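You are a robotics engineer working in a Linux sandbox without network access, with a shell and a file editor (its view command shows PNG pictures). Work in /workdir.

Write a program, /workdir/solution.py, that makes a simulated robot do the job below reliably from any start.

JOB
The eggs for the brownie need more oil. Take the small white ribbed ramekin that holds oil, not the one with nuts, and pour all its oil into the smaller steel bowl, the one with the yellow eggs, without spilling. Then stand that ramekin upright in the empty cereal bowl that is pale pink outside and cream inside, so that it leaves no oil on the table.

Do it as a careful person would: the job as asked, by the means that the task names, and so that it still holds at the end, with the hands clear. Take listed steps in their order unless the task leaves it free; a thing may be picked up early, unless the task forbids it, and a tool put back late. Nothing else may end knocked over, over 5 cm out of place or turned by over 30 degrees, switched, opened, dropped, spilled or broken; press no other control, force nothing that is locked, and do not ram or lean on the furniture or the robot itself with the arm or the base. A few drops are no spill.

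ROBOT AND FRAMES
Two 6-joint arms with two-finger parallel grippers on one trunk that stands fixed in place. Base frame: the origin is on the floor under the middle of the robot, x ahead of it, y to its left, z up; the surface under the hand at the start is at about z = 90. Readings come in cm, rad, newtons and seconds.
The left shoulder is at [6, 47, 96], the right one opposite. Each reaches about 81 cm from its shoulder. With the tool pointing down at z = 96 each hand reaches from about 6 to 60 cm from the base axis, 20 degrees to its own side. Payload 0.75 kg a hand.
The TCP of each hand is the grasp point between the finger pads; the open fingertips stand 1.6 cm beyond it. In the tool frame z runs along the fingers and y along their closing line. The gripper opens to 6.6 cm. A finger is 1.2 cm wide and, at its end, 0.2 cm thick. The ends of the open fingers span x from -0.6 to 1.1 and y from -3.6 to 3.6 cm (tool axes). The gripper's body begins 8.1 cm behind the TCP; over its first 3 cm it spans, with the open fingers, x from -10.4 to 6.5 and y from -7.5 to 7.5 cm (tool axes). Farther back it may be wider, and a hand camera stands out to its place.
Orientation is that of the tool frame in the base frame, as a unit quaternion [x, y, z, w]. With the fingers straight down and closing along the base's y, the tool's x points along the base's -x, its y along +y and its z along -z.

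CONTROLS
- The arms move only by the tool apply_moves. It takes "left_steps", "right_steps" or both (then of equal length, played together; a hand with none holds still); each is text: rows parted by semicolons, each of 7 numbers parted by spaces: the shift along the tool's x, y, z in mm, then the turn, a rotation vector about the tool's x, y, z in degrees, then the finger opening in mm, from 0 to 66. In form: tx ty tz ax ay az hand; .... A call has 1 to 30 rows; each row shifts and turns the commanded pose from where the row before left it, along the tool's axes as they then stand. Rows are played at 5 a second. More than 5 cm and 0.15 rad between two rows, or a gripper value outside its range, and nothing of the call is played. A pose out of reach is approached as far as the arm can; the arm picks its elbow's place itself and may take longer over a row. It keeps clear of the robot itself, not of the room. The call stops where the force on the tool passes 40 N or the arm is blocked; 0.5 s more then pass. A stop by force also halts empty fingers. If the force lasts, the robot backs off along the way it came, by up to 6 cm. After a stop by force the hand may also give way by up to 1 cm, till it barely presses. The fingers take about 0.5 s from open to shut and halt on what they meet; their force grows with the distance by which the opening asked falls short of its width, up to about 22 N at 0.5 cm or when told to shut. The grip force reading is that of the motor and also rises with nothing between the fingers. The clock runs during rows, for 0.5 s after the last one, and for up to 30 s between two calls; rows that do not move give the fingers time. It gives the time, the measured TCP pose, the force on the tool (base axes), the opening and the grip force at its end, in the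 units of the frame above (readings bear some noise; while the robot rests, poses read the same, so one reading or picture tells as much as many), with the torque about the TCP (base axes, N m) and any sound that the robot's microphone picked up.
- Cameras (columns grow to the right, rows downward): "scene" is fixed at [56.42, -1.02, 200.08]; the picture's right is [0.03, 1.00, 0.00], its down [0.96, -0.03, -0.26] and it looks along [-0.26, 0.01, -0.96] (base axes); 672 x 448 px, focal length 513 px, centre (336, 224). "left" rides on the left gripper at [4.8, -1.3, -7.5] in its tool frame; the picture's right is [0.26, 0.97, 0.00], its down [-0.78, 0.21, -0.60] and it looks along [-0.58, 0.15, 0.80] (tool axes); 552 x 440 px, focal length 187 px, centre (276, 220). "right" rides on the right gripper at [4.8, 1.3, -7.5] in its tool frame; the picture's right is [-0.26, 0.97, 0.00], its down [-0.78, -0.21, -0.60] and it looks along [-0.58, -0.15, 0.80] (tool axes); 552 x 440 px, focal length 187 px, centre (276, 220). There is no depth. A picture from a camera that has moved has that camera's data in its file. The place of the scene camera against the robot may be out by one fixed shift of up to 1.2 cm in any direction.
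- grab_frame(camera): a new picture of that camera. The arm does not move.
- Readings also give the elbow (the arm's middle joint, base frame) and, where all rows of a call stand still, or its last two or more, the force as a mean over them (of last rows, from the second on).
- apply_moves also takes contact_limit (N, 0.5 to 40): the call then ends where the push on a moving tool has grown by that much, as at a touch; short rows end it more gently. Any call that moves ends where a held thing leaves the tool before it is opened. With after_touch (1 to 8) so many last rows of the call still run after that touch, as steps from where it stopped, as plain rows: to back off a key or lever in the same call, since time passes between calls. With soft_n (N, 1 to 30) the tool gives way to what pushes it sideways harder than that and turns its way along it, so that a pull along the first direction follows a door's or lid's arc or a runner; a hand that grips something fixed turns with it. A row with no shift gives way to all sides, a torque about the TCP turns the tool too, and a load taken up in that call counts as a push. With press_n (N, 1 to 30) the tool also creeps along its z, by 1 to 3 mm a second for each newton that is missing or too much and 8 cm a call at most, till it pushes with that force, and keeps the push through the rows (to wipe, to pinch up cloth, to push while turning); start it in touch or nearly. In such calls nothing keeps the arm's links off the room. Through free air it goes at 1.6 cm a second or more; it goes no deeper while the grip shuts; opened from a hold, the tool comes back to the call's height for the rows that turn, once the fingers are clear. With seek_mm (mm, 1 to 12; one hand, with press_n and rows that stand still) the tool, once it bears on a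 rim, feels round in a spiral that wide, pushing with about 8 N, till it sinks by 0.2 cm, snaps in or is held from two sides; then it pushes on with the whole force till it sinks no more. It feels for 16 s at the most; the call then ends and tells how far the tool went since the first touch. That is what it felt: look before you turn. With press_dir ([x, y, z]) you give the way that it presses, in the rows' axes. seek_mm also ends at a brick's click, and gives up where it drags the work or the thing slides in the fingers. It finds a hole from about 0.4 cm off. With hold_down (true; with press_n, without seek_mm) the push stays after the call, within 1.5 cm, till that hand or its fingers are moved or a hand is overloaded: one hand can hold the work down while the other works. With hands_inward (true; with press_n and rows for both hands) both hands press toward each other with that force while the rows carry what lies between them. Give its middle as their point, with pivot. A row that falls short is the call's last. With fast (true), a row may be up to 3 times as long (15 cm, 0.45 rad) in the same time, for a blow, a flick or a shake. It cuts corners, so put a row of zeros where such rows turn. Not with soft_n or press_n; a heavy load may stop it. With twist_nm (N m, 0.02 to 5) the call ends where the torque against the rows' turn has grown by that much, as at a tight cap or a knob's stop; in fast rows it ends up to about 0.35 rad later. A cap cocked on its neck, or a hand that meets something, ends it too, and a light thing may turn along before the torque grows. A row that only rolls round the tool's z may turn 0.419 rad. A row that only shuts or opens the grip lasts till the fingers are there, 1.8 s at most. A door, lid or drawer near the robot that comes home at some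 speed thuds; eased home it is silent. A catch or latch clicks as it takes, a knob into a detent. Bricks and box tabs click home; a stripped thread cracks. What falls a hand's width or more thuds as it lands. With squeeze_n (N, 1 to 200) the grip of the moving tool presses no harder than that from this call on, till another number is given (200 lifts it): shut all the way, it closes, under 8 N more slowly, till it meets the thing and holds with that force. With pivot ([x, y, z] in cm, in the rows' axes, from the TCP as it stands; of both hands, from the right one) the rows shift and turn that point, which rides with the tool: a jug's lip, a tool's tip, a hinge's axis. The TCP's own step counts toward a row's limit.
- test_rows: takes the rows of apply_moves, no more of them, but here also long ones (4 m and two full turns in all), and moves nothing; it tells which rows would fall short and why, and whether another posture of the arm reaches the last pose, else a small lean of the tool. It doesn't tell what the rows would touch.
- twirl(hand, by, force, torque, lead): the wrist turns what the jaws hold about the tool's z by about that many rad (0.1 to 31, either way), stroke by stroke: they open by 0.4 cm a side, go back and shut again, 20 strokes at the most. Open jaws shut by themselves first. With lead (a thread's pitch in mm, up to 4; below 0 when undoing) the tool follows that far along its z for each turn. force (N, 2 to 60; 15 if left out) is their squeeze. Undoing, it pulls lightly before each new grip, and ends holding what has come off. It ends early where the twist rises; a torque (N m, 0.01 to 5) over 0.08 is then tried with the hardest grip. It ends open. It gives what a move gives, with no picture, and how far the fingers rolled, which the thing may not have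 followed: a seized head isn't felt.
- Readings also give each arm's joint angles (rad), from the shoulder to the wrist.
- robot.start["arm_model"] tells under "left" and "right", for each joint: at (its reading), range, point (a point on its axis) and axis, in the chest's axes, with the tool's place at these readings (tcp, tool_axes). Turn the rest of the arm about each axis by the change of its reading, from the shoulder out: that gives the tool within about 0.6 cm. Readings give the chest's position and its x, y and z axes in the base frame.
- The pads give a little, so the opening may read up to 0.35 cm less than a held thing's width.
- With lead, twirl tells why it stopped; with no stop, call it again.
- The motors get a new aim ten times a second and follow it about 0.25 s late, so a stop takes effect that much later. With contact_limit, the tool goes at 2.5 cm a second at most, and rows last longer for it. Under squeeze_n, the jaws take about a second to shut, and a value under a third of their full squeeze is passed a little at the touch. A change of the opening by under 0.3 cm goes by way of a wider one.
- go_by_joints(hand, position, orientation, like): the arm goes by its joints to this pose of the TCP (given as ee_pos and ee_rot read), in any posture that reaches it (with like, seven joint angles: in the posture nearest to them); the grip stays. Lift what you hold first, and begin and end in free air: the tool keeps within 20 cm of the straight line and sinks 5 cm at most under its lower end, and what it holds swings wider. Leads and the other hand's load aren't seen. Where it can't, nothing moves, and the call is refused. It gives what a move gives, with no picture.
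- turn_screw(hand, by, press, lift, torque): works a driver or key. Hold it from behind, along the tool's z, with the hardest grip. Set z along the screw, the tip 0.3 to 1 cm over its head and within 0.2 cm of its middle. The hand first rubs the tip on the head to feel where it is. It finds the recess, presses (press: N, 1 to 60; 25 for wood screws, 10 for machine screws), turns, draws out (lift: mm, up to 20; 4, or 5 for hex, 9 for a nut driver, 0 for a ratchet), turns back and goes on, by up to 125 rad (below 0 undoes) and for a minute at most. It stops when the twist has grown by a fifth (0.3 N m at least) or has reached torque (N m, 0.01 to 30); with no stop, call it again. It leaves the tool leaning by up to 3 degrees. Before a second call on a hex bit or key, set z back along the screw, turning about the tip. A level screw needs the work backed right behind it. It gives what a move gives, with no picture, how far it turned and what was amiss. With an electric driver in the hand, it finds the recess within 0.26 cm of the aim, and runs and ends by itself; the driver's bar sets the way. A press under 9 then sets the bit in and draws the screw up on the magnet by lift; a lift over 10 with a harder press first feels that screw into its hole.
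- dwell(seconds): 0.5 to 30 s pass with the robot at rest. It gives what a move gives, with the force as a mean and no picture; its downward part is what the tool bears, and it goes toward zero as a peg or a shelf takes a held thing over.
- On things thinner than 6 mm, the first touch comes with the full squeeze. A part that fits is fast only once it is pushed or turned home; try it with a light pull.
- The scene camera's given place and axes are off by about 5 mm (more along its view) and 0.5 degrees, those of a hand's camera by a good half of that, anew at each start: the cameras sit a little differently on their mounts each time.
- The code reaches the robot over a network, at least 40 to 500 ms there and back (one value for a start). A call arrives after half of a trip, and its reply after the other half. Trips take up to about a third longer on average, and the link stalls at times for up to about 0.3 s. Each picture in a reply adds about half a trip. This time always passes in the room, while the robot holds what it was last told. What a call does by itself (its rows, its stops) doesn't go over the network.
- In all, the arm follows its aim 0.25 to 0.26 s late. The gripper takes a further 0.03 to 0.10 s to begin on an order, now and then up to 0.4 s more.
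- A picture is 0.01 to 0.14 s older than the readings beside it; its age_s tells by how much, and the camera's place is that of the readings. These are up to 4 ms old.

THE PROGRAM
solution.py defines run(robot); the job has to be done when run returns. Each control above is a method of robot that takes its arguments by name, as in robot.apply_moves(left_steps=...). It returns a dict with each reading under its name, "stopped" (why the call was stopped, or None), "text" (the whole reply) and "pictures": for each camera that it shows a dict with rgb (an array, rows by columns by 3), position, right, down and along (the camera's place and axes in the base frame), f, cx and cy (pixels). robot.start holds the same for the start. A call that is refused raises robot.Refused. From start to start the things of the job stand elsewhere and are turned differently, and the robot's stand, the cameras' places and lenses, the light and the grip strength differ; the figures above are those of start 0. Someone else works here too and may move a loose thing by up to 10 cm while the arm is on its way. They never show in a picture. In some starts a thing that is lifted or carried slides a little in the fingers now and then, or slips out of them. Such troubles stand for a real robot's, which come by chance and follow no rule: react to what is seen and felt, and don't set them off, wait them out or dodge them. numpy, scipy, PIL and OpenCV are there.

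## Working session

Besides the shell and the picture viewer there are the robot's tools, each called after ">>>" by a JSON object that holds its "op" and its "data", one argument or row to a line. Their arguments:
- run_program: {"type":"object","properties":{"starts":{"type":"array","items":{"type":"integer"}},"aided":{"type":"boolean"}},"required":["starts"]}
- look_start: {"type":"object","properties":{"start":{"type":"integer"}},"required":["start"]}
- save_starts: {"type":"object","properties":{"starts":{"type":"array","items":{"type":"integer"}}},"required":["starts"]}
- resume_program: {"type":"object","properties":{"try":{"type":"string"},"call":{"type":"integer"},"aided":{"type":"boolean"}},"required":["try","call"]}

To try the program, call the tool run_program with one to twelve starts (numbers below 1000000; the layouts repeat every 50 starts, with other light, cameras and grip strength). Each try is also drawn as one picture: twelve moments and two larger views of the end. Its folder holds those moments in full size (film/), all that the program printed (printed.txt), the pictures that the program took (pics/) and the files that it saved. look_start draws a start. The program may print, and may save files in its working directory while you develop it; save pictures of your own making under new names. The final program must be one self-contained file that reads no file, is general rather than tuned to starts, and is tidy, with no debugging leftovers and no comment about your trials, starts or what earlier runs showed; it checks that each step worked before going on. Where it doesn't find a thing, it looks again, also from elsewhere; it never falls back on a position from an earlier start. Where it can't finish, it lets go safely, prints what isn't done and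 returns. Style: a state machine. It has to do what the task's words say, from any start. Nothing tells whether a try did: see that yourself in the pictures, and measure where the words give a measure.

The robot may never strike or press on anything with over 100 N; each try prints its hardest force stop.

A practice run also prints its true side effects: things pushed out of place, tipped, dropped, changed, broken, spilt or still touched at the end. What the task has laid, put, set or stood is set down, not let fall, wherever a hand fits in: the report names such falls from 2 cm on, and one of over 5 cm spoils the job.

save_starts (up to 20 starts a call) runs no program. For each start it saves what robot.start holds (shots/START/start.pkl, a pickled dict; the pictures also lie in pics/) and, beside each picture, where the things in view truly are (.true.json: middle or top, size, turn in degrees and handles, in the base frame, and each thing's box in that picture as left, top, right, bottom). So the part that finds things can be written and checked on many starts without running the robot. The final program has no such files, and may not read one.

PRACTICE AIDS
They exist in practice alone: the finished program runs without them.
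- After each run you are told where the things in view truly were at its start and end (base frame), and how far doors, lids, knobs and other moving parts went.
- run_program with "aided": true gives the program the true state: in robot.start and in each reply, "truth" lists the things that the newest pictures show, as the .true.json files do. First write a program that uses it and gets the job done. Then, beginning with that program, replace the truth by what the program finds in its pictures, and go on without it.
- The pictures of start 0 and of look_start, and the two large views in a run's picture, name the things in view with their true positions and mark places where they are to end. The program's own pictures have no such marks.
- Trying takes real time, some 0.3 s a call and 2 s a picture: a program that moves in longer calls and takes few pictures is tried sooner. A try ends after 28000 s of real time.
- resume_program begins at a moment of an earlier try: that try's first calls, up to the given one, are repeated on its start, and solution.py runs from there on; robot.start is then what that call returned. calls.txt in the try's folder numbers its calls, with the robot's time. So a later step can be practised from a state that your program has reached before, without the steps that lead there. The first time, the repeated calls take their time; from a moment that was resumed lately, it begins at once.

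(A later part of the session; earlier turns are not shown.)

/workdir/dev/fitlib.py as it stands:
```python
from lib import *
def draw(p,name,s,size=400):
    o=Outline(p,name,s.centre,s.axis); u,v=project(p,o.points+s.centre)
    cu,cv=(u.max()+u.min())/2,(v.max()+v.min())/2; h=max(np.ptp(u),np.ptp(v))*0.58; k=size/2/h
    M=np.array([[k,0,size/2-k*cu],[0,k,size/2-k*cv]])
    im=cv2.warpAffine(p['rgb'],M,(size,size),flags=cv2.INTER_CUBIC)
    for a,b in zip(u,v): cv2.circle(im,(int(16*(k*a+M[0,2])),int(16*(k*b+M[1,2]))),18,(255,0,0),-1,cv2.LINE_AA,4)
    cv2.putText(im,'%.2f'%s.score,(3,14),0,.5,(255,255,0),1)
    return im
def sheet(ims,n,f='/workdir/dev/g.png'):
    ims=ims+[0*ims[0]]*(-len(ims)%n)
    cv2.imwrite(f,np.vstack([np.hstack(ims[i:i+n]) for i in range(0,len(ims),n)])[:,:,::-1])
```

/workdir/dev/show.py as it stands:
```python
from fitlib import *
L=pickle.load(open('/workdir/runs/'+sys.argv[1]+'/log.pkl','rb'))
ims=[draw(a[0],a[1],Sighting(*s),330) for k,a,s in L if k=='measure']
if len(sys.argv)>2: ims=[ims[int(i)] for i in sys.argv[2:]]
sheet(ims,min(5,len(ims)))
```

>>> {"op": "run_program", "data": {
  "starts": [14,3,0,5],
  "aided": true
}}

```text
start 14: the program ran to its end; ended at 92 s after 49 calls; force stops 0; side effects: none; picture: runs/009_start14/film.png
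truly, at the start (base frame, cm): oil dish middle [32.2, 1.0, 92.3], turned 90.0 degrees; small mixing bowl middle [48.2, 8.9, 95.0], turned 90.0 degrees; pink bowl top [53.2, -13.4, 90.7], turned 165.0 degrees; silicone spatula middle [41.5, -49.5, 90.6], turned -178.0 degrees; cake tin middle [41.5, -33.5, 93.7], turned 90.0 degrees; whisk middle [42.5, -59.0, 92.7], turned 168.0 degrees; large mixing bowl middle [52.2, 33.4, 96.1], turned 90.0 degrees; fork middle [57.3, 39.4, 98.0], turned -111.0 degrees; hazelnut dish middle [42.0, 69.5, 92.3], turned 90.0 degrees; lid middle [34.0, 80.0, 102.0], turned 75.0 degrees; small hanging ring middle [40.3, 15.1, 96.5], turned to 90.0 degrees (shut 8.0, open 100.0); cocoa tin middle [34.0, 80.0, 96.3], turned 75.0 degrees; wooden spoon middle [59.5, -54.5, 90.8], turned 93.0 degrees; serving tray middle [51.9, 22.2, 91.5], turned 90.0 degrees; large hanging ring middle [63.2, 23.3, 99.2], turned to 33.0 degrees (shut 8.0, open 100.0)
truly, at the end (base frame, cm): oil dish middle [53.1, -13.3, 94.0], turned 56.0 degrees; small mixing bowl middle [48.2, 8.9, 95.0], turned 90.0 degrees; pink bowl top [53.0, -13.4, 90.7], turned 163.0 degrees; cereal bowl middle [53.0, -13.4, 93.1], turned 163.0 degrees; fork middle [51.6, 7.1, 95.6], turned 170.0 degrees; cake tin middle [41.5, -33.5, 93.7], turned 90.0 degrees; small hanging ring middle [40.3, 15.1, 96.5], turned to 90.0 degrees (shut 8.0, open 100.0); serving tray middle [51.9, 22.2, 91.5], turned 90.0 degrees; large mixing bowl middle [52.2, 33.4, 96.1], turned 90.0 degrees; fork middle [57.3, 39.3, 98.0], turned -110.0 degrees; hazelnut dish middle [42.0, 69.5, 92.3], turned 90.0 degrees; split ring middle [64.5, 23.0, 97.3], turned to 0.0 degrees (shut -70.0, open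 70.0); large hanging ring middle [63.2, 23.4, 99.2], turned to 34.5 degrees (shut 8.0, open 100.0); lid middle [34.0, 80.0, 102.0], turned 75.0 degrees; cocoa tin middle [34.0, 80.0, 96.3], turned 75.0 degrees; silicone spatula middle [41.5, -49.5, 90.6], turned -178.0 degrees
truly, parts that move: small hanging ring turns from 8 (shut) to 100 (open) degrees: 90 at the start, 90 to 90 on the way, 90 at the end; large hanging ring turns from 8 (shut) to 100 (open) degrees: 33 at the start, 33 to 34.5 on the way, 34.5 at the end; split ring turns from -70 (shut) to 70 (open) degrees: 0 at the start, 0 to 0 on the way, 0 at the end
a move fell short

start 3: the program ran to its end; ended at 114 s after 59 calls; force stops 0; side effects: none; picture: runs/009_start3/film.png
truly, at the start (base frame, cm): oil dish middle [35.8, -0.9, 92.3], turned 91.0 degrees; small mixing bowl middle [53.2, 8.9, 95.0], turned 90.0 degrees; pink bowl top [61.6, -12.5, 90.7], turned 88.0 degrees; silicone spatula middle [46.5, -49.5, 90.6], turned -178.0 degrees; cake tin middle [46.5, -33.5, 93.7], turned 90.0 degrees; whisk middle [47.5, -59.0, 92.7], turned 168.0 degrees; large mixing bowl middle [57.2, 33.4, 96.1], turned 90.0 degrees; lid middle [39.0, 80.0, 102.0], turned 75.0 degrees; hazelnut dish middle [47.0, 69.5, 92.3], turned 90.0 degrees; fork middle [62.3, 39.4, 98.0], turned -111.0 degrees; cocoa tin middle [39.0, 80.0, 96.3], turned 75.0 degrees; wooden spoon middle [64.5, -54.5, 90.8], turned 93.0 degrees; serving tray middle [56.9, 22.2, 91.5], turned 90.0 degrees
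truly, at the end (base frame, cm): oil dish middle [60.3, -11.4, 94.1], turned 62.0 degrees; small mixing bowl middle [53.2, 8.9, 95.0], turned 91.0 degrees; pink bowl top [60.1, -11.7, 90.7], turned 86.0 degrees; silicone spatula middle [46.5, -49.5, 90.6], turned -178.0 degrees; cake tin middle [46.5, -33.5, 93.7], turned 90.0 degrees; large mixing bowl middle [57.2, 33.4, 96.1], turned 90.0 degrees; whisk middle [47.5, -59.0, 92.7], turned 168.0 degrees; lid middle [39.0, 80.0, 102.0], turned 75.0 degrees; hazelnut dish middle [47.0, 69.5, 92.3], turned 90.0 degrees; fork middle [62.3, 39.3, 98.0], turned -110.0 degrees; cocoa tin middle [39.0, 80.0, 96.3], turned 75.0 degrees; serving tray middle [56.9, 22.2, 91.5], turned 90.0 degrees
truly, parts that move: large hanging ring turns from 8 (shut) to 100 (open) degrees: 33 at the start, 33 to 34.9 on the way, 34.9 at the end; small hanging ring turns from 8 (shut) to 100 (open) degrees: 90 at the start, 90 to 90 on the way, 90 at the end; split ring turns from -70 (shut) to 70 (open) degrees: 0 at the start, 0 to 0 on the way, 0 at the end

start 0: the program ran to its end; ended at 122 s after 60 calls; force stops 0; side effects: none; picture: runs/009_start0/film.png
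truly, at the start (base frame, cm): oil dish middle [30.8, 9.0, 92.3], turned -3.0 degrees; small mixing bowl middle [48.2, 13.9, 95.0], turned 90.0 degrees; pink bowl top [51.8, -7.0, 90.7], turned 96.0 degrees; silicone spatula middle [41.5, -44.5, 90.6], turned -178.0 degrees; whisk middle [42.5, -54.0, 92.7], turned 168.0 degrees; large mixing bowl middle [52.2, 38.4, 96.1], turned 90.0 degrees; cake tin middle [41.5, -28.5, 93.7], turned 90.0 degrees; fork middle [57.3, 44.4, 98.0], turned -111.0 degrees; small hanging ring middle [40.3, 20.1, 96.5], turned to 90.0 degrees (shut 8.0, open 100.0); wooden spoon middle [59.5, -49.5, 90.8], turned 93.0 degrees; hazelnut dish middle [42.0, 74.5, 92.3], turned 90.0 degrees; serving tray middle [51.9, 27.2, 91.5], turned 90.0 degrees; lid middle [34.0, 85.0, 102.0], turned 75.0 degrees; large hanging ring middle [63.2, 28.3, 99.2], turned to 33.0 degrees (shut 8.0, open 100.0); cocoa tin middle [34.0, 85.0, 96.3], turned 75.0 degrees
truly, at the end (base frame, cm): oil dish middle [50.9, -6.3, 94.0], turned -40.0 degrees; small mixing bowl middle [48.2, 13.9, 95.0], turned 90.0 degrees; pink bowl top [50.8, -6.6, 90.7], turned 95.0 degrees; silicone spatula middle [41.5, -44.5, 90.6], turned -178.0 degrees; large mixing bowl middle [52.2, 38.4, 96.1], turned 90.0 degrees; fork middle [57.3, 44.3, 98.0], turned -110.0 degrees; whisk middle [42.5, -54.0, 92.7], turned 168.0 degrees; small hanging ring middle [40.3, 20.1, 96.5], turned to 90.0 degrees (shut 8.0, open 100.0); cake tin middle [41.5, -28.5, 93.7], turned 90.0 degrees; hazelnut dish middle [42.0, 74.5, 92.3], turned 90.0 degrees; serving tray middle [51.9, 27.2, 91.5], turned 90.0 degrees; lid middle [34.0, 85.0, 102.0], turned 75.0 degrees; wooden spoon middle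 [59.5, -49.5, 90.8], turned 93.0 degrees; large hanging ring middle [63.2, 28.4, 99.1], turned to 35.1 degrees (shut 8.0, open 100.0); cocoa tin middle [34.0, 85.0, 96.3], turned 75.0 degrees
truly, parts that move: small hanging ring turns from 8 (shut) to 100 (open) degrees: 90 at the start, 90 to 90 on the way, 90 at the end; large hanging ring turns from 8 (shut) to 100 (open) degrees: 33 at the start, 33 to 35.1 on the way, 35.1 at the end

start 5: the program ran to its end; ended at 1 s after 1 calls; force stops 0; side effects: none; picture: runs/009_start5/film.png
truly, at the start (base frame, cm): oil dish middle [30.0, -8.7, 92.3], turned -91.0 degrees; small mixing bowl middle [48.2, 8.9, 95.0], turned 90.0 degrees; pink bowl top [54.6, -14.5, 90.7], turned -6.0 degrees; large mixing bowl middle [52.2, 33.4, 96.1], turned 90.0 degrees; fork middle [57.3, 39.4, 98.0], turned -111.0 degrees; lid middle [34.0, 80.0, 102.0], turned 75.0 degrees; hazelnut dish middle [42.0, 69.5, 92.3], turned 90.0 degrees; cake tin middle [41.5, -33.5, 93.7], turned 90.0 degrees; small hanging ring middle [40.3, 15.1, 96.5], turned to 90.0 degrees (shut 8.0, open 100.0); cereal bowl middle [54.6, -14.5, 93.1], turned -6.0 degrees; fork middle [51.7, 7.1, 95.6], turned 170.0 degrees; cocoa tin middle [34.0, 80.0, 96.3], turned 75.0 degrees; serving tray middle [51.9, 22.3, 91.5], turned 90.0 degrees
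truly, at the end (base frame, cm): oil dish middle [30.0, -8.7, 92.3], turned -91.0 degrees; small mixing bowl middle [48.2, 8.9, 95.0], turned 90.0 degrees; pink bowl top [54.6, -14.5, 90.7], turned -6.0 degrees; large mixing bowl middle [52.2, 33.4, 96.1], turned 90.0 degrees; fork middle [57.3, 39.4, 98.0], turned -111.0 degrees; lid middle [34.0, 80.0, 102.0], turned 75.0 degrees; hazelnut dish middle [42.0, 69.5, 92.3], turned 90.0 degrees; cake tin middle [41.5, -33.5, 93.7], turned 90.0 degrees; small hanging ring middle [40.3, 15.1, 96.5], turned to 90.0 degrees (shut 8.0, open 100.0); cocoa tin middle [34.0, 80.0, 96.3], turned 75.0 degrees; cereal bowl middle [54.6, -14.5, 93.1], turned -6.0 degrees; serving tray middle [51.9, 22.3, 91.5], turned 90.0 degrees; fork middle [51.7, 7.1, 95.6], turned 170.0 degrees
truly, parts that move: small hanging ring turns from 8 (shut) to 100 (open) degrees: 90 at the start, 90 to 90 on the way, 90 at the end
a move fell short
```

```bash
cd /workdir; sed "s/('oil di', //; s/('cereal', //; s/fit ramekin/R/; s/fit cereal bowl/C/" runs/009_start14/trace.txt | tr -s ' ' | tr -d '[](),' | cut -c1-150; cat runs/009_start5/trace.txt
```

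```text
== survey
 pic 1 scene 32.2 1.0 92.3 0
== approach
 mv 2 r t 6.8  28.6 0.9 102.  err  0.03 -0.09 -0.41 F  0. -0. 6. w 6.59 el 1.56 lead -34 1 -9 9
 pic 3 right 32.2 1.0 92.3 0 53.2 -13.4 93.1 0
 R 32.26 0.56 93.92 d -0.94 -0.04 -0.68 ax 1.9 2.3 sc 0.79
 mv 4 r t 10.0 28.7 2.6 97.5 err -0.03 -0.27 -0.64 F -1. -5. 3. w 6.59 el 1.58 lead -34 -2 -9 3
 mv 5 r t 11.6 28.7 2.6 97.5 err  0.14 -0.06 -0.18 F  0. 1. -6. w 6.59 el 1.57 lead -34 -2 -7 3
 pic 6 right 32.2 1.0 92.3 0 53.2 -13.4 93.1 0
 R 32.29 0.52 94.09 d  0.04 -0.04 0.17 ax 2.7 2.5 sc 0.57
== grasp
 mv 8 r t 15.9 28.7 2.6 93.6 err  0.09 -0.08 0.12 F -1. -0. 4. w 2.6 el 1.59 lead -34 0 -7 2
 pic 9 right 32.2 1.0 92.3 0 53.2 -13.4 93.1 0
 R 31.86 0.45 94.96 d -0.43 -0.07 0.87 ax -1.4 0.  sc 0.60 inhand -0.29 0.46 0.7  -3.9 2. 
 pic 13 right 32.2 0.3 92.3 0 53.2 -13.4 93.1 0
 R 32.4 -0.23 94.34 d -0.01 -0.66 0.22 ax  1.1 -3.5 sc 0.48 inhand -0.59 -0.31 0.2  -5.8 -1.9
== lift
 mv 14 r t 22.6 28.8 2.5 95.6 err  0. -0.08 -0.54 F  1. 2. -12. w 0.47 el 1.56 lead -47 -8 -12 -1
 pic 15 right 32.2 0.3 93.7 0 53.2 -13.4 93.1 0
 R 32.31 -0.37 95.83 d -0.09 -0.04 0.03 ax  1.3 -3.4 sc 0.46 inhand -0.67 -0.26 0.22 -6. -2.
 mv 16 r t 26.6  28.8 3.2 105.5 err -0.27 0.07 0.18 F  -7. -18. -10. w 0.47 el 1.22 lead -47 -8 -14 -1
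 pic 17 right 31.9 1.0 104.5 3 53.2 -13.4 93.1 0
 R  32.1 0.88 106.46 d  0.07 0.31 -0.16 ax 2. 5.2 sc 0.49 inhand -0.35 -0.16 0.09 -0.4 -0.5
== carry
 mv 18 r t 29.7  35.9 5.8 105.9 err -0.2 -0.07 0.07 F  -7. -10. -4. w 0.47 el 0.98 lead -47 -5 -18 -1
 pic 19 right 39.4 4.1 104.7 4 53.2 -13.4 93.1 0
 R  39.52 3.52 106.79 d -0.01 -0.29 0.11 ax -1.3 -4.9 sc 0.53 inhand -0.63 -0.26 0.2  -5.5 -1.6
== pour
 mv 20 r t 33.8  39.1 10.6 108.2 err 0.17 0.12 0.02 F  -8. -10. -2. w 0.47 el 0.96 lead -47 -9 -18 -1
 pic 21 right 42.5 10.0 105.7 32 53.2 -13.4 93.1 0
 R  43.06 8.52 107.13 d -0.01 0.02 -0.04 ax  10.4 -31.5 sc 0.42 inhand -0.63 -0.26 0.15 -5.9 -2.5
 mv 22 r t 39.9  43.4 11.1 110.4 err 0.08 0.03 0.15 F -17. -16. -4. w 0.47 el 0.97 lead -47 -9 -18 -1
 pic 23 right 45.0 11.6 106.8 65 53.2 -13.4 93.1 0
 R  46.01 9.77 107.11 d 0.17 0.18 0.05 ax  25.4 -44.4 sc 0.45 inhand -0.38 -0.29 0.11 -0.1 0.7
 mv 24 r t 46.2  47.8 8. 111.4 err 0.27 0.01 0.46 F 3. 4. 4. w 0.47 el 0.97 lead -47 -9 -18 -1
 pic 25 right 46.9 9.7 108.3 100 53.2 -13.4 93.1 0
 R  47.74 8.05 107.35 d -0.01 0.23 0.  ax  28.8 -48.3 sc 0.49 inhand -0.26 -0.32 -0.09 -3.8 -1.7
 mv 26 r t 51.0  50.2 5.8 111.2 err  0.13 -0.06 0.39 F -13. -9. -0. w 0.47 el 0.97 lead -47 -9 -18 -1
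 pic 27 right 47.8 7.9 109.2 120 53.2 -13.4 93.1 0
 R  48.35 6.3 107.63 d  0.01 -0.29 0.02 ax  20.5 -44.  sc 0.46 inhand -0.44 -0.21 0.11 -7.6 -2.5
 pic 29 right 47.8 7.9 109.2 120 53.2 -13.4 93.1 0
 mv 31 r t 64.5  35.9 5.8 105.9 err -0.17 -0.03 0.08 F  8. 12. -2. w 0.47 el 0.97 lead -51 -9 -18 -1
 pic 32 right 39.5 4.2 104.6 7 53.2 -13.4 93.1 0
 R  39.58 3.81 106.59 d -0.01 0.04 -0.06 ax -1.4 -5.6 sc 0.49 inhand -0.41 -0.19 0.05 -6.4 -0.9
== aim
 mv 33 r t 70.0  52.2 -20.2 105.8 err -0.24 0.11 0.82 F -16. -9. -9. w 0.47 el 1.29 lead -51 -9 -18 -1
 pic 34 right 54.1 -23.5 105.2 1 53.2 -13.4 93.1 0
 R  54.1 -23.86 107.45 d -0.04 -0.05 0.05 ax  0.5 -0.6 sc 0.54 inhand -0.47 -0.21 0.09 -5.6 -1.7
 C  52.65 -13.95 96.04 d -0.64 -0.27 0.45 ax  1.7 -2.1 sc 0.75
== set_down
 mv 35 r t 73.7  50.5 -10.2 102.1 err -0.28 0.01 0.54 F -14. -12. -7. w 0.47 el 1.18 lead -51 1 -22 -1
 pic 36 right 52.3 -13.5 101.1 2 53.2 -13.4 93.1 0
 R  52.33 -13.9 103.25 d -0.03 0.04 -0.04 ax  1.3 -2.3 sc 0.51 inhand -0.47 -0.16 0.05 -5.7 -1.8
 C  52.78 -13.82 96.48 d 0.13 0.13 0.44 ax 0.6 1.8 sc 0.41
 mv 37 r t 77.6  50.5 -10.2 97.6 err -0.13 0.02 -0.1  F -0. 0. 4. w 0.47 el 1.30 lead -51 0 -22 -3
 pic 38 right 52.5 -13.5 96.0 2 53.2 -13.4 93.1 0
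 mv 39 r t 80.1  50.5 -10.2 95.6 err  0.03 -0.02 0.46 F 2. 2. 6. w 0.47 el 1.34 lead -51 0 -22 -3
 pic 40 right 52.7 -13.6 94.5 2 53.2 -13.4 93.1 0
 mv 41 r t 82.2  50.5 -10.2 95.1 err 0.12 0.01 0.64 F -6. -6. 4. w 0.47 el 1.35 lead -51 0 -22 -3
 pic 42 right 52.8 -13.5 94.2 2 53.0 -13.5 93.3 4
 mv 43 r t 84.3  50.5 -10.2 94.6 err 0.23 0.19 1.05 F  1. -2. 8. w 0.47 el 1.35 lead -51 0 -22 -3
 pic 44 right 52.9 -13.3 94.2 3 53.0 -13.4 93.2 2
 mv 45 r t 86.6  50.5 -10.2 94.1 err 0.34 0.21 1.49 F  1. 1. 10. w 0.47 el 1.36 lead -51 0 -22 -3
 pic 46 right 53.1 -13.3 94.1 3 53.1 -13.4 93.1 1
 mv 47 r t 89.0  50.5 -10.2 93.6 err 0.49 0.18 1.87 F 12. 8. 18. w 0.47 el 1.37 lead -51 0 -22 -3
 pic 48 right 53.2 -13.3 94.0 4 53.1 -13.4 93.1 0
== release
!! 49 't: 91.5' "right hand out of reach approached as far as the arm can: row 1 row 1: the arm can't take that pose from this posture; short by 0.0 c
>> a move fell short
== survey
!! 1 ['t: 1.4', 'right hand out of reach, approached as far as the arm can: row 4 (row 4: joint 5 at its end (1 is at the shoulder); short by 0.8 cm and 0.0 rad)']
 mv 1 r t 1.4 [ 22.3 -19.3 125. ] err [ 2.05  3.39 -2.77] F [11. 17. 17.] w 6.57 el 0.74 lead [-34   2  -9   9]
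>> a move fell short
```

```bash
cd /workdir; cat > tr.sh <<'E'
#!/bin/bash
sed "s/('oil di', //; s/('cereal', /| /; s/fit ramekin/R/; s/fit cereal bowl/C/" /workdir/runs/$1/trace.txt | tr -d '[](),' | tr -s ' ' | cut -c1-190
E
chmod +x tr.sh; for r in 009_start3 009_start0; do ./tr.sh $r | sed -n '/== approach/,/== lift/p' | grep -E '^ R'; ./tr.sh $r | sed -n '/== aim/,$p' | sed 's/ lead.*//'; done; cd dev; python3 show.py 009_start14 0 1 2 3 5 8 9 11 12 13
```

```text
 R 36.43 -1.49 92.97 d 1.43 -0.09 -1.63 ax 5.6 2. sc 0.77
 R 36.75 -1.6 93.28 d 0.32 -0.11 0.32 ax 5.9 1.3 sc 0.66
 R 36.69 -1.35 93.97 d -0.06 0.25 0.69 ax 3.5 -4.3 sc 0.45 inhand 0.12 0.2 0.57 -5.9 -1. 
 R 37.25 -1.44 93.21 d 0.41 0.07 -0.2 ax 8.1 -0.5 sc 0.37 inhand 0.29 -0.32 -0.16 -0.1 -2.4
== aim
 mv 32 r t 68.2 39.5 2.4 110.6 err -0.24 -0.01 0.05 F 11. 17. 2. w 0.74 el 0.75
 mv 33 r t 70.5 40. 3.4 104.7 err -0.11 -0.02 0.05 F 9. 14. 6. w 0.74 el 0.96
 mv 34 r t 75.5 59. -19.4 106.3 err -0.5 0.29 0.08 F -17. -8. -8. w 0.74 el 1.08
 pic 35 right 60.3 -22.0 105.3 8 | 61.6 -12.5 93.1 0
 R 61.15 -22.59 106.47 d -1.11 0.37 0.64 ax 0.2 -6.9 sc 0.41 inhand 0.44 -0.22 -0.37 -2.8 -4.4
 C 61.49 -12.69 95.86 d -0.86 0.31 1.08 ax 3.3 -4.3 sc 0.74
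== set_down
 mv 36 r t 79.3 58.8 -9.2 102.4 err -0.25 -0.01 -0.01 F -24. -19. -12. w 0.74 el 0.62
 pic 37 right 60.2 -12.1 101.4 5 | 61.6 -12.5 93.1 0
 R 61.13 -12.74 102.57 d -0.1 -0.03 0.04 ax 3.5 -4.5 sc 0.46 inhand 0.34 -0.19 -0.33 -2.9 -4.3
 C 61.61 -12.81 95.62 d 0.12 -0.12 -0.24 ax 1.9 0.4 sc 0.49
 mv 38 r t 83.2 58.9 -9.2 97.9 err -0.15 0.15 -0.62 F 20. 15. 2. w 0.73 el 0.81
 pic 39 right 60.4 -11.8 96.3 4 | 61.6 -12.5 93.1 0
 mv 40 r t 85.5 58.9 -9.2 95.9 err 0.14 0. 0.6 F 25. 19. 3. w 0.73 el 0.85
 pic 41 right 60.7 -11.9 95.5 5 | 61.6 -12.5 93.1 0
 mv 42 r t 87.9 58.9 -9.2 95.4 err 0.16 -0.01 0.32 F -2. -4. 3. w 0.73 el 0.88
 pic 43 right 60.7 -11.9 94.6 5 | 61.2 -12.3 93.3 5
 mv 44 r t 90.2 58.9 -9.2 94.9 err 0.25 0.06 0.42 F 4. 2. 6. w 0.73 el 0.89
 pic 45 right 60.8 -11.8 94.4 6 | 61.1 -12.2 93.5 8
 mv 46 r t 92.4 58.9 -9.2 94.4 err 0.35 0.1 0.86 F 14. 9. 12. w 0.72 el 0.89
 pic 47 right 60.9 -11.7 94.4 6 | 61.1 -12.1 93.5 8
 mv 48 r t 94.8 58.9 -9.2 93.9 err 0.47 0.17 1.27 F 8. 5. 10. w 0.72 el 0.90
 pic 49 right 61.1 -11.6 94.4 7 | 61.1 -12.0 93.5 8
== release
 pic 52 right 60.4 -11.3 94.6 12 | 60.5 -11.7 93.6 12
 mv 53 r t 101.9 59. -8.9 99.4 err -0.12 -0.05 -0.32 F -24. -17. -7. w 1.43 el 0.75
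 pic 54 right 60.3 -11.4 94.1 7 | 60.1 -11.7 93.1 0
 mv 55 r t 104.3 57.1 -10.2 105.1 err -0.07 -0.06 -0.1 F 0. -0. -8. w 1.43 el 0.70
 mv 56 r t 106.9 53.8 -12.6 111.8 err 0. 0.05 0.32 F 15. 10. 4. w 1.43 el 0.69
 mv 57 r t 109.5 55.1 -11.8 105. err -0.16 0.04 0.57 F 7. 6. 8. w 1.43 el 0.93
 mv 58 r t 114.0 30. -47. 118. err -0.72 0.12 0.62 F 1. 1. -8. w 1.43 el 1.50
 pic 59 scene 60.3 -11.4 94.1 7
 R 31.13 7.84 94.66 d -0.67 -1.36 0.06 ax 1.1 0.6 sc 0.87
 R 31.33 7.89 94.61 d 0.2 0.06 -0.05 ax 1.4 0.3 sc 0.83
 R 31.55 8.07 94.55 d 0.22 0.18 -0.06 ax 1. 0.3 sc 0.59 inhand 0.27 0. 0.04 -0.4 -0.4
 R 31.4 7.48 94.61 d -0.12 -0.23 0.38 ax 1.8 -0.2 sc 0.57 inhand -0.27 0.02 0.38 -0.6 -1. 
== aim
 mv 35 r t 77.4 33.9 3.8 116.3 err -0.34 0.03 0.43 F 7. 10. -3. w 0.6 el 0.56
 mv 36 r t 80.4 35.2 6.6 106.4 err -0.35 0.15 0.22 F 8. 18. 6. w 0.6 el 0.93
 mv 37 r t 85.2 51.5 -14.5 106.6 err -0.18 0.4 1.35 F -14. -8. -7. w 0.6 el 1.27
 pic 38 right 53.7 -16.7 106.5 5 | 51.8 -7.0 93.1 0
 R 54.16 -17.62 108.37 d 0.01 -0.01 -0.02 ax -0.5 -1.8 sc 0.52 inhand -0.05 -0.34 -0. 0.6 1.2
 C 51.68 -7.61 95.75 d -0.66 0.3 -0.36 ax 2. -1.5 sc 0.63
== set_down
 mv 39 r t 89.4 48.8 -4.1 102.1 err 0.15 0.11 1.35 F -15. -16. -8. w 0.6 el 1.12
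 pic 40 right 51.1 -6.4 102.0 6 | 51.8 -7.0 93.1 0
 R 51.81 -7.51 103.75 d 0.02 0.01 -0.02 ax 1.1 -2.8 sc 0.53 inhand -0.03 -0.34 -0.02 0.7 1.1
 C 51.88 -7.6 95.51 d 0.21 0.02 -0.24 ax 4. 2.1 sc 0.42
 mv 41 r t 93.8 48.8 -4.1 97.7 err 0.03 0.04 0.25 F 1. 2. 5. w 0.6 el 1.25
 pic 42 right 51.0 -6.5 96.3 4 | 51.8 -7.0 93.1 0
 mv 43 r t 96.6 48.8 -4.1 95.7 err 0.2 -0.14 0.49 F 3. 2. 6. w 0.6 el 1.30
 pic 44 right 51.1 -6.6 94.6 5 | 51.7 -6.9 93.1 0
 mv 45 r t 98.9 48.8 -4.1 95.2 err 0.32 -0.18 0.73 F 4. 1. 8. w 0.6 el 1.31
 pic 46 right 51.2 -6.6 94.4 5 | 51.6 -6.9 93.2 2
 mv 47 r t 101.5 48.8 -4.1 94.7 err 0.39 -0.2 1.04 F 4. 1. 9. w 0.6 el 1.31
 pic 48 right 51.3 -6.6 94.2 5 | 51.5 -6.9 93.2 4
 mv 49 r t 104.0 48.8 -4.1 94.2 err 0.54 -0.08 1.41 F 5. 3. 11. w 0.6 el 1.32
 pic 50 right 51.5 -6.5 94.2 5 | 51.5 -6.8 93.2 3
 mv 51 r t 106.8 48.8 -4.1 93.7 err 0.65 -0.12 1.83 F 5. 1. 12. w 0.6 el 1.32
 pic 52 right 51.6 -6.6 94.1 5 | 51.5 -6.8 93.1 1
== release
 pic 55 right 50.9 -6.3 94.5 11 | 50.9 -6.7 93.5 10
 mv 56 r t 113.4 49. -4.1 99.4 err 0.22 -0.05 0.78 F 1. 1. -8. w 1.38 el 1.21
 pic 57 right 50.9 -6.3 94.0 7 | 50.8 -6.6 93.1 0
 mv 58 r t 116.0 49.2 -4.1 106.2 err 0.05 0.12 0.05 F -16. -16. -9. w 1.38 el 1.02
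 mv 59 r t 121.2 30. -47. 118. err -0.77 0.25 1.14 F 2. 2. -9. w 1.38 el 1.48
 pic 60 scene 50.9 -6.3 94.0 7
```

View /workdir/dev/g.png

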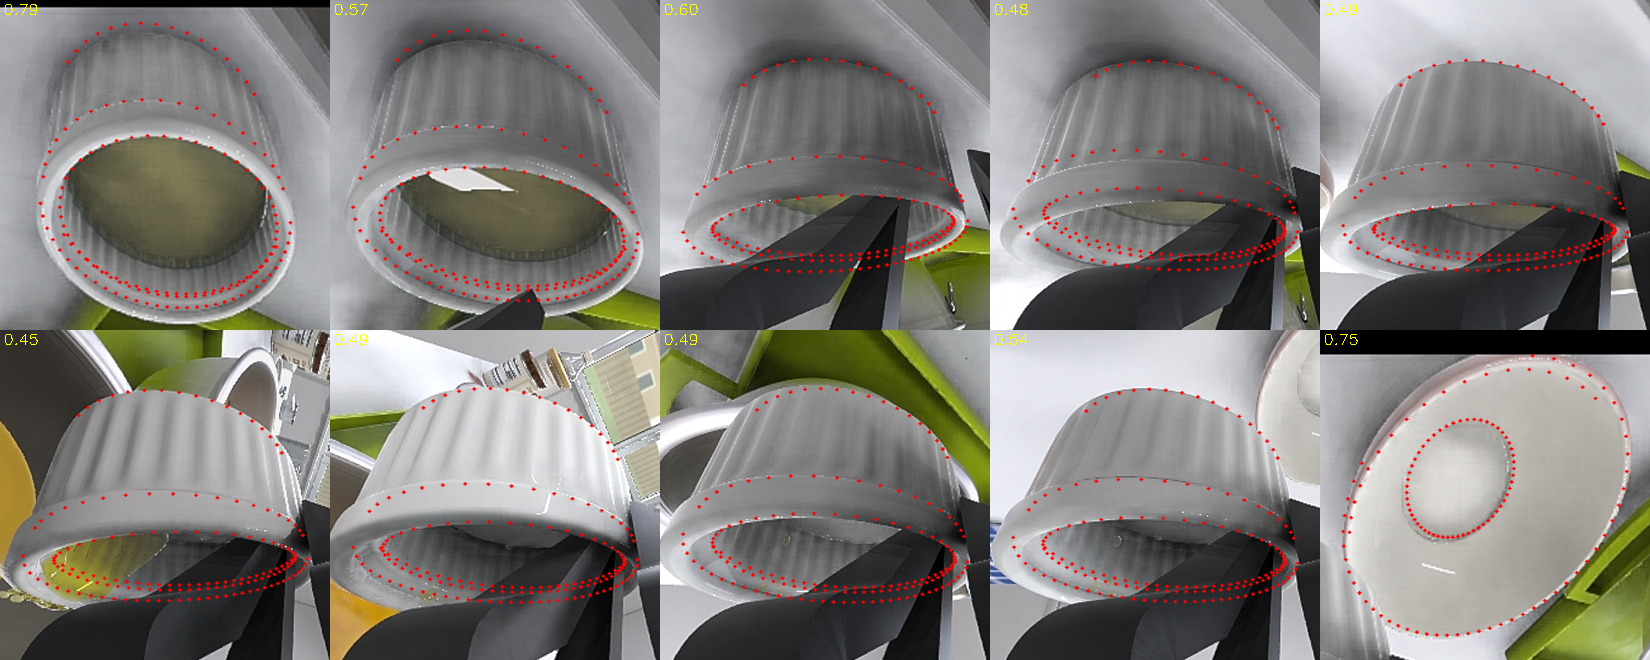

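```bash
cd /workdir && ls && cat mk.sh tr.sh && wc -l src/* && cat src/a_head.py src/b_find.py
```

```text
__pycache__
dev
mk.sh
pics
runs
shots
solution.py
src
start0
tr.sh
#!/bin/bash
cd /workdir; cat src/[a-y]*.py > solution.py; [ "$1" = dev ] && cat dev/hook.py $2 >> solution.py; python3 -m py_compile solution.py
#!/bin/bash
sed "s/('oil di', //; s/('cereal', /| /; s/fit ramekin/R/; s/fit cereal bowl/C/" /workdir/runs/$1/trace.txt | tr -d '[](),' | tr -s ' ' | cut -c1-190
   69 src/a_head.py
   92 src/b_find.py
   94 src/c_fit.py
  176 src/d_arm.py
  167 src/e_job.py
  598 total
"""Pour the ramekin of oil into the egg bowl, then stand the ramekin in the cereal bowl.

The ramekin is wider than the gripper opens, so the right hand pinches its wall, with the
fingers leaning away from the shoulder for reach. The scene camera finds the vessels; the hand
camera then measures them against the fingers. Lengths are in cm, in the base frame.
"""
from collections import namedtuple

import cv2
import numpy as np
from scipy.spatial.transform import Rotation

SIDE = "right"
UP = np.array([0.0, 0.0, 1.0])
TABLE_Z = 90.0

# A vessel: the height of its rim, its outer radius, and the radii of the edges at its rim.
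Vessel = namedtuple("Vessel", "rim_z radius edges")
VESSELS = {
    "ramekin": Vessel(TABLE_Z + 4.6, 4.5, (3.85, 4.45)),
    "egg bowl": Vessel(TABLE_Z + 9.6, 11.0, (9.9, 10.9)),
    "cereal bowl": Vessel(TABLE_Z + 6.1, 6.75, (6.7,)),
    "large bowl": Vessel(TABLE_Z + 11.9, 14.0, (13.0, 14.0)),
    "cake tin": Vessel(TABLE_Z + 7.5, 10.5, (10.0, 10.4)),
}


# ---------------------------------------------------------------- geometry

def unit(v):
    return v / np.maximum(np.linalg.norm(v, axis=-1, keepdims=True), 1e-9)


def turn(axis, degrees):
    return Rotation.from_rotvec(np.radians(degrees) * np.asarray(axis, float)).as_matrix()


def heading(degrees):
    return np.array([np.cos(np.radians(degrees)), np.sin(np.radians(degrees)), 0.0])


def angle_between(a, b):
    return float(np.degrees(np.arccos(np.clip(a @ b, -1.0, 1.0))))


def swing(a, b):
    """The shortest rotation that takes unit vector a to b."""
    return turn(unit(np.cross(a, b)), angle_between(a, b))


def flat_distance(a, b):
    return np.linalg.norm((a - b)[..., :2], axis=-1)


def project(picture, points):
    """Pixel of each point; points behind the camera land far outside the picture."""
    rays = points - picture["position"]
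    depth = rays @ picture["along"]
    scale = picture["f"] / np.maximum(depth, 0.5)
    u = picture["cx"] + scale * (rays @ picture["right"])
    v = picture["cy"] + scale * (rays @ picture["down"])
    return np.where(depth > 0.5, u, -1e3), np.where(depth > 0.5, v, -1e3)


def sample(image, u, v, border=cv2.BORDER_CONSTANT):
    return cv2.remap(image, u.astype(np.float32), v.astype(np.float32), cv2.INTER_LINEAR,
                     borderMode=border)


# ---------------------------------------------------------------- finding vessels

def edge_field(rgb, blur, softness):
    """Per pixel: the edge's direction as a doubled angle, and the way it brightens.

    All four channels saturate, so that faint and strong edges count much alike.
    """
    rgb = np.log(rgb.astype(np.float32) + 25.0)
    grey = rgb.mean(axis=2)
    channels = ((grey, blur, 1.0),
                (rgb[..., 0] - rgb[..., 1], blur + 0.5, 1.5),
                (grey - rgb[..., 2], blur + 0.5, 2.0))
    slopes = []
    for channel, sigma, gain in channels:
        smooth = cv2.GaussianBlur(channel, (0, 0), sigma) * (gain / 32.0)
        slopes.append((cv2.Scharr(smooth, -1, 1, 0), cv2.Scharr(smooth, -1, 0, 1)))
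    uu = sum(gu * gu for gu, _ in slopes)
    vv = sum(gv * gv for _, gv in slopes)
    uv = sum(gu * gv for gu, gv in slopes)
    total = uu + vv + softness ** 2
    root = np.sqrt(total)
    return np.dstack([(uu - vv) / total, 2 * uv / total, slopes[0][0] / root, slopes[0][1] / root])


def ring_kernels(radii, cell):
    half = int(max(radii) / cell) + 4
    v, u = np.mgrid[-half:half + 1, -half:half + 1]
    distance, angle = np.hypot(u, v), np.arctan2(v, u)
    ring = sum(np.exp(-0.5 * ((distance - r / cell) / 0.6) ** 2) for r in radii)
    ring /= ring.sum()
    return ring * np.cos(2 * angle), ring * np.sin(2 * angle)


def rim_candidates(picture, vessel, count=6):
    """The places where the picture best shows a level circle like this vessel's rim."""
    cell = 0.2
    xs, ys = np.arange(10.0, 90.0, cell), np.arange(-65.0, 65.0, cell)
    x, y = np.meshgrid(xs, ys, indexing="ij")
    u, v = project(picture, np.dstack([x, y, np.full_like(x, vessel.rim_z)]))
    field = edge_field(sample(picture["rgb"], u, v, cv2.BORDER_REPLICATE), 0.7, 0.012)
    field *= sample(np.ones(picture["rgb"].shape[:2], np.float32), u, v)[..., None]
    score = sum(cv2.filter2D(field[..., i].copy(), -1, kernel, borderType=cv2.BORDER_CONSTANT)
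                for i, kernel in enumerate(ring_kernels(vessel.edges, cell)))
    for _ in range(count):
        i, j = np.unravel_index(np.argmax(score), score.shape)
        yield np.array([xs[i], ys[j], vessel.rim_z]), float(score[i, j])
        cv2.circle(score, (int(j), int(i)), int(0.7 * vessel.radius / cell), -1.0, -1)


def table_colour(picture):
    """The colour of the bare white table, which tells the camera's brightness and cast."""
    x, y = np.meshgrid(np.arange(32.0, 75.0), np.arange(-50.0, 50.0))
    u, v = project(picture, np.dstack([x, y, np.full_like(x, TABLE_Z)]))
    colours = sample(picture["rgb"], u, v).reshape(-1, 3).astype(float)
    colours = colours[colours.min(axis=1) > 0.75 * colours.max(axis=1)]
    if len(colours) < 20:
        return np.full(3, 190.0)
    light = colours.sum(axis=1)
    return np.median(colours[light >= 0.8 * np.percentile(light, 90)], axis=0)


def contents(picture, centre, radius, white):
    """The shares of a vessel's mouth that show each kind of colour."""
    r, a = np.meshgrid(radius * np.sqrt(np.linspace(0.02, 1, 14)), np.linspace(0, 6.13, 40))
    u, v = project(picture, centre + np.dstack([r * np.cos(a), r * np.sin(a), 0 * r]))
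    colours = sample(picture["rgb"], u, v).reshape(-1, 3) / white
    colours = colours[colours.sum(axis=1) > 0]
    red, green, blue = (colours if len(colours) else np.zeros((1, 3))).T + 1e-3
    kinds = {
        "olive": (blue < 0.86 * green) & (blue > 0.4 * green) & (abs(red / green - 1.02) < 0.12),
        "yellow": (blue < 0.45 * green) & (red > 0.98 * green) & (red < 1.55 * green),
        "brown": (red > 1.2 * green) & (blue > 0.5 * green),
        "cream": (green > 0.62) & (blue > 0.8 * green) & (blue < 0.99 * red),
        "dark": (green < 0.55) & (blue > 0.88 * green) & (red < 1.12 * green),
    }
    return {kind: float(mask.mean()) for kind, mask in kinds.items()}


LOOKS = {"ramekin": ("olive", 0.3), "egg bowl": ("yellow", 0.15), "cereal bowl": ("cream", 0.6),
         "large bowl": ("brown", 0.4), "cake tin": ("dark", 0.8)}


def find(picture, name):
    """The middle of the named vessel's rim, or None where the picture doesn't show it."""
    vessel, (kind, share) = VESSELS[name], LOOKS[name]
    white = table_colour(picture)
    for centre, score in rim_candidates(picture, vessel):
        if score > 0.25 and contents(picture, centre, 0.8 * vessel.radius, white)[kind] > share:
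            return centre
    return None
```

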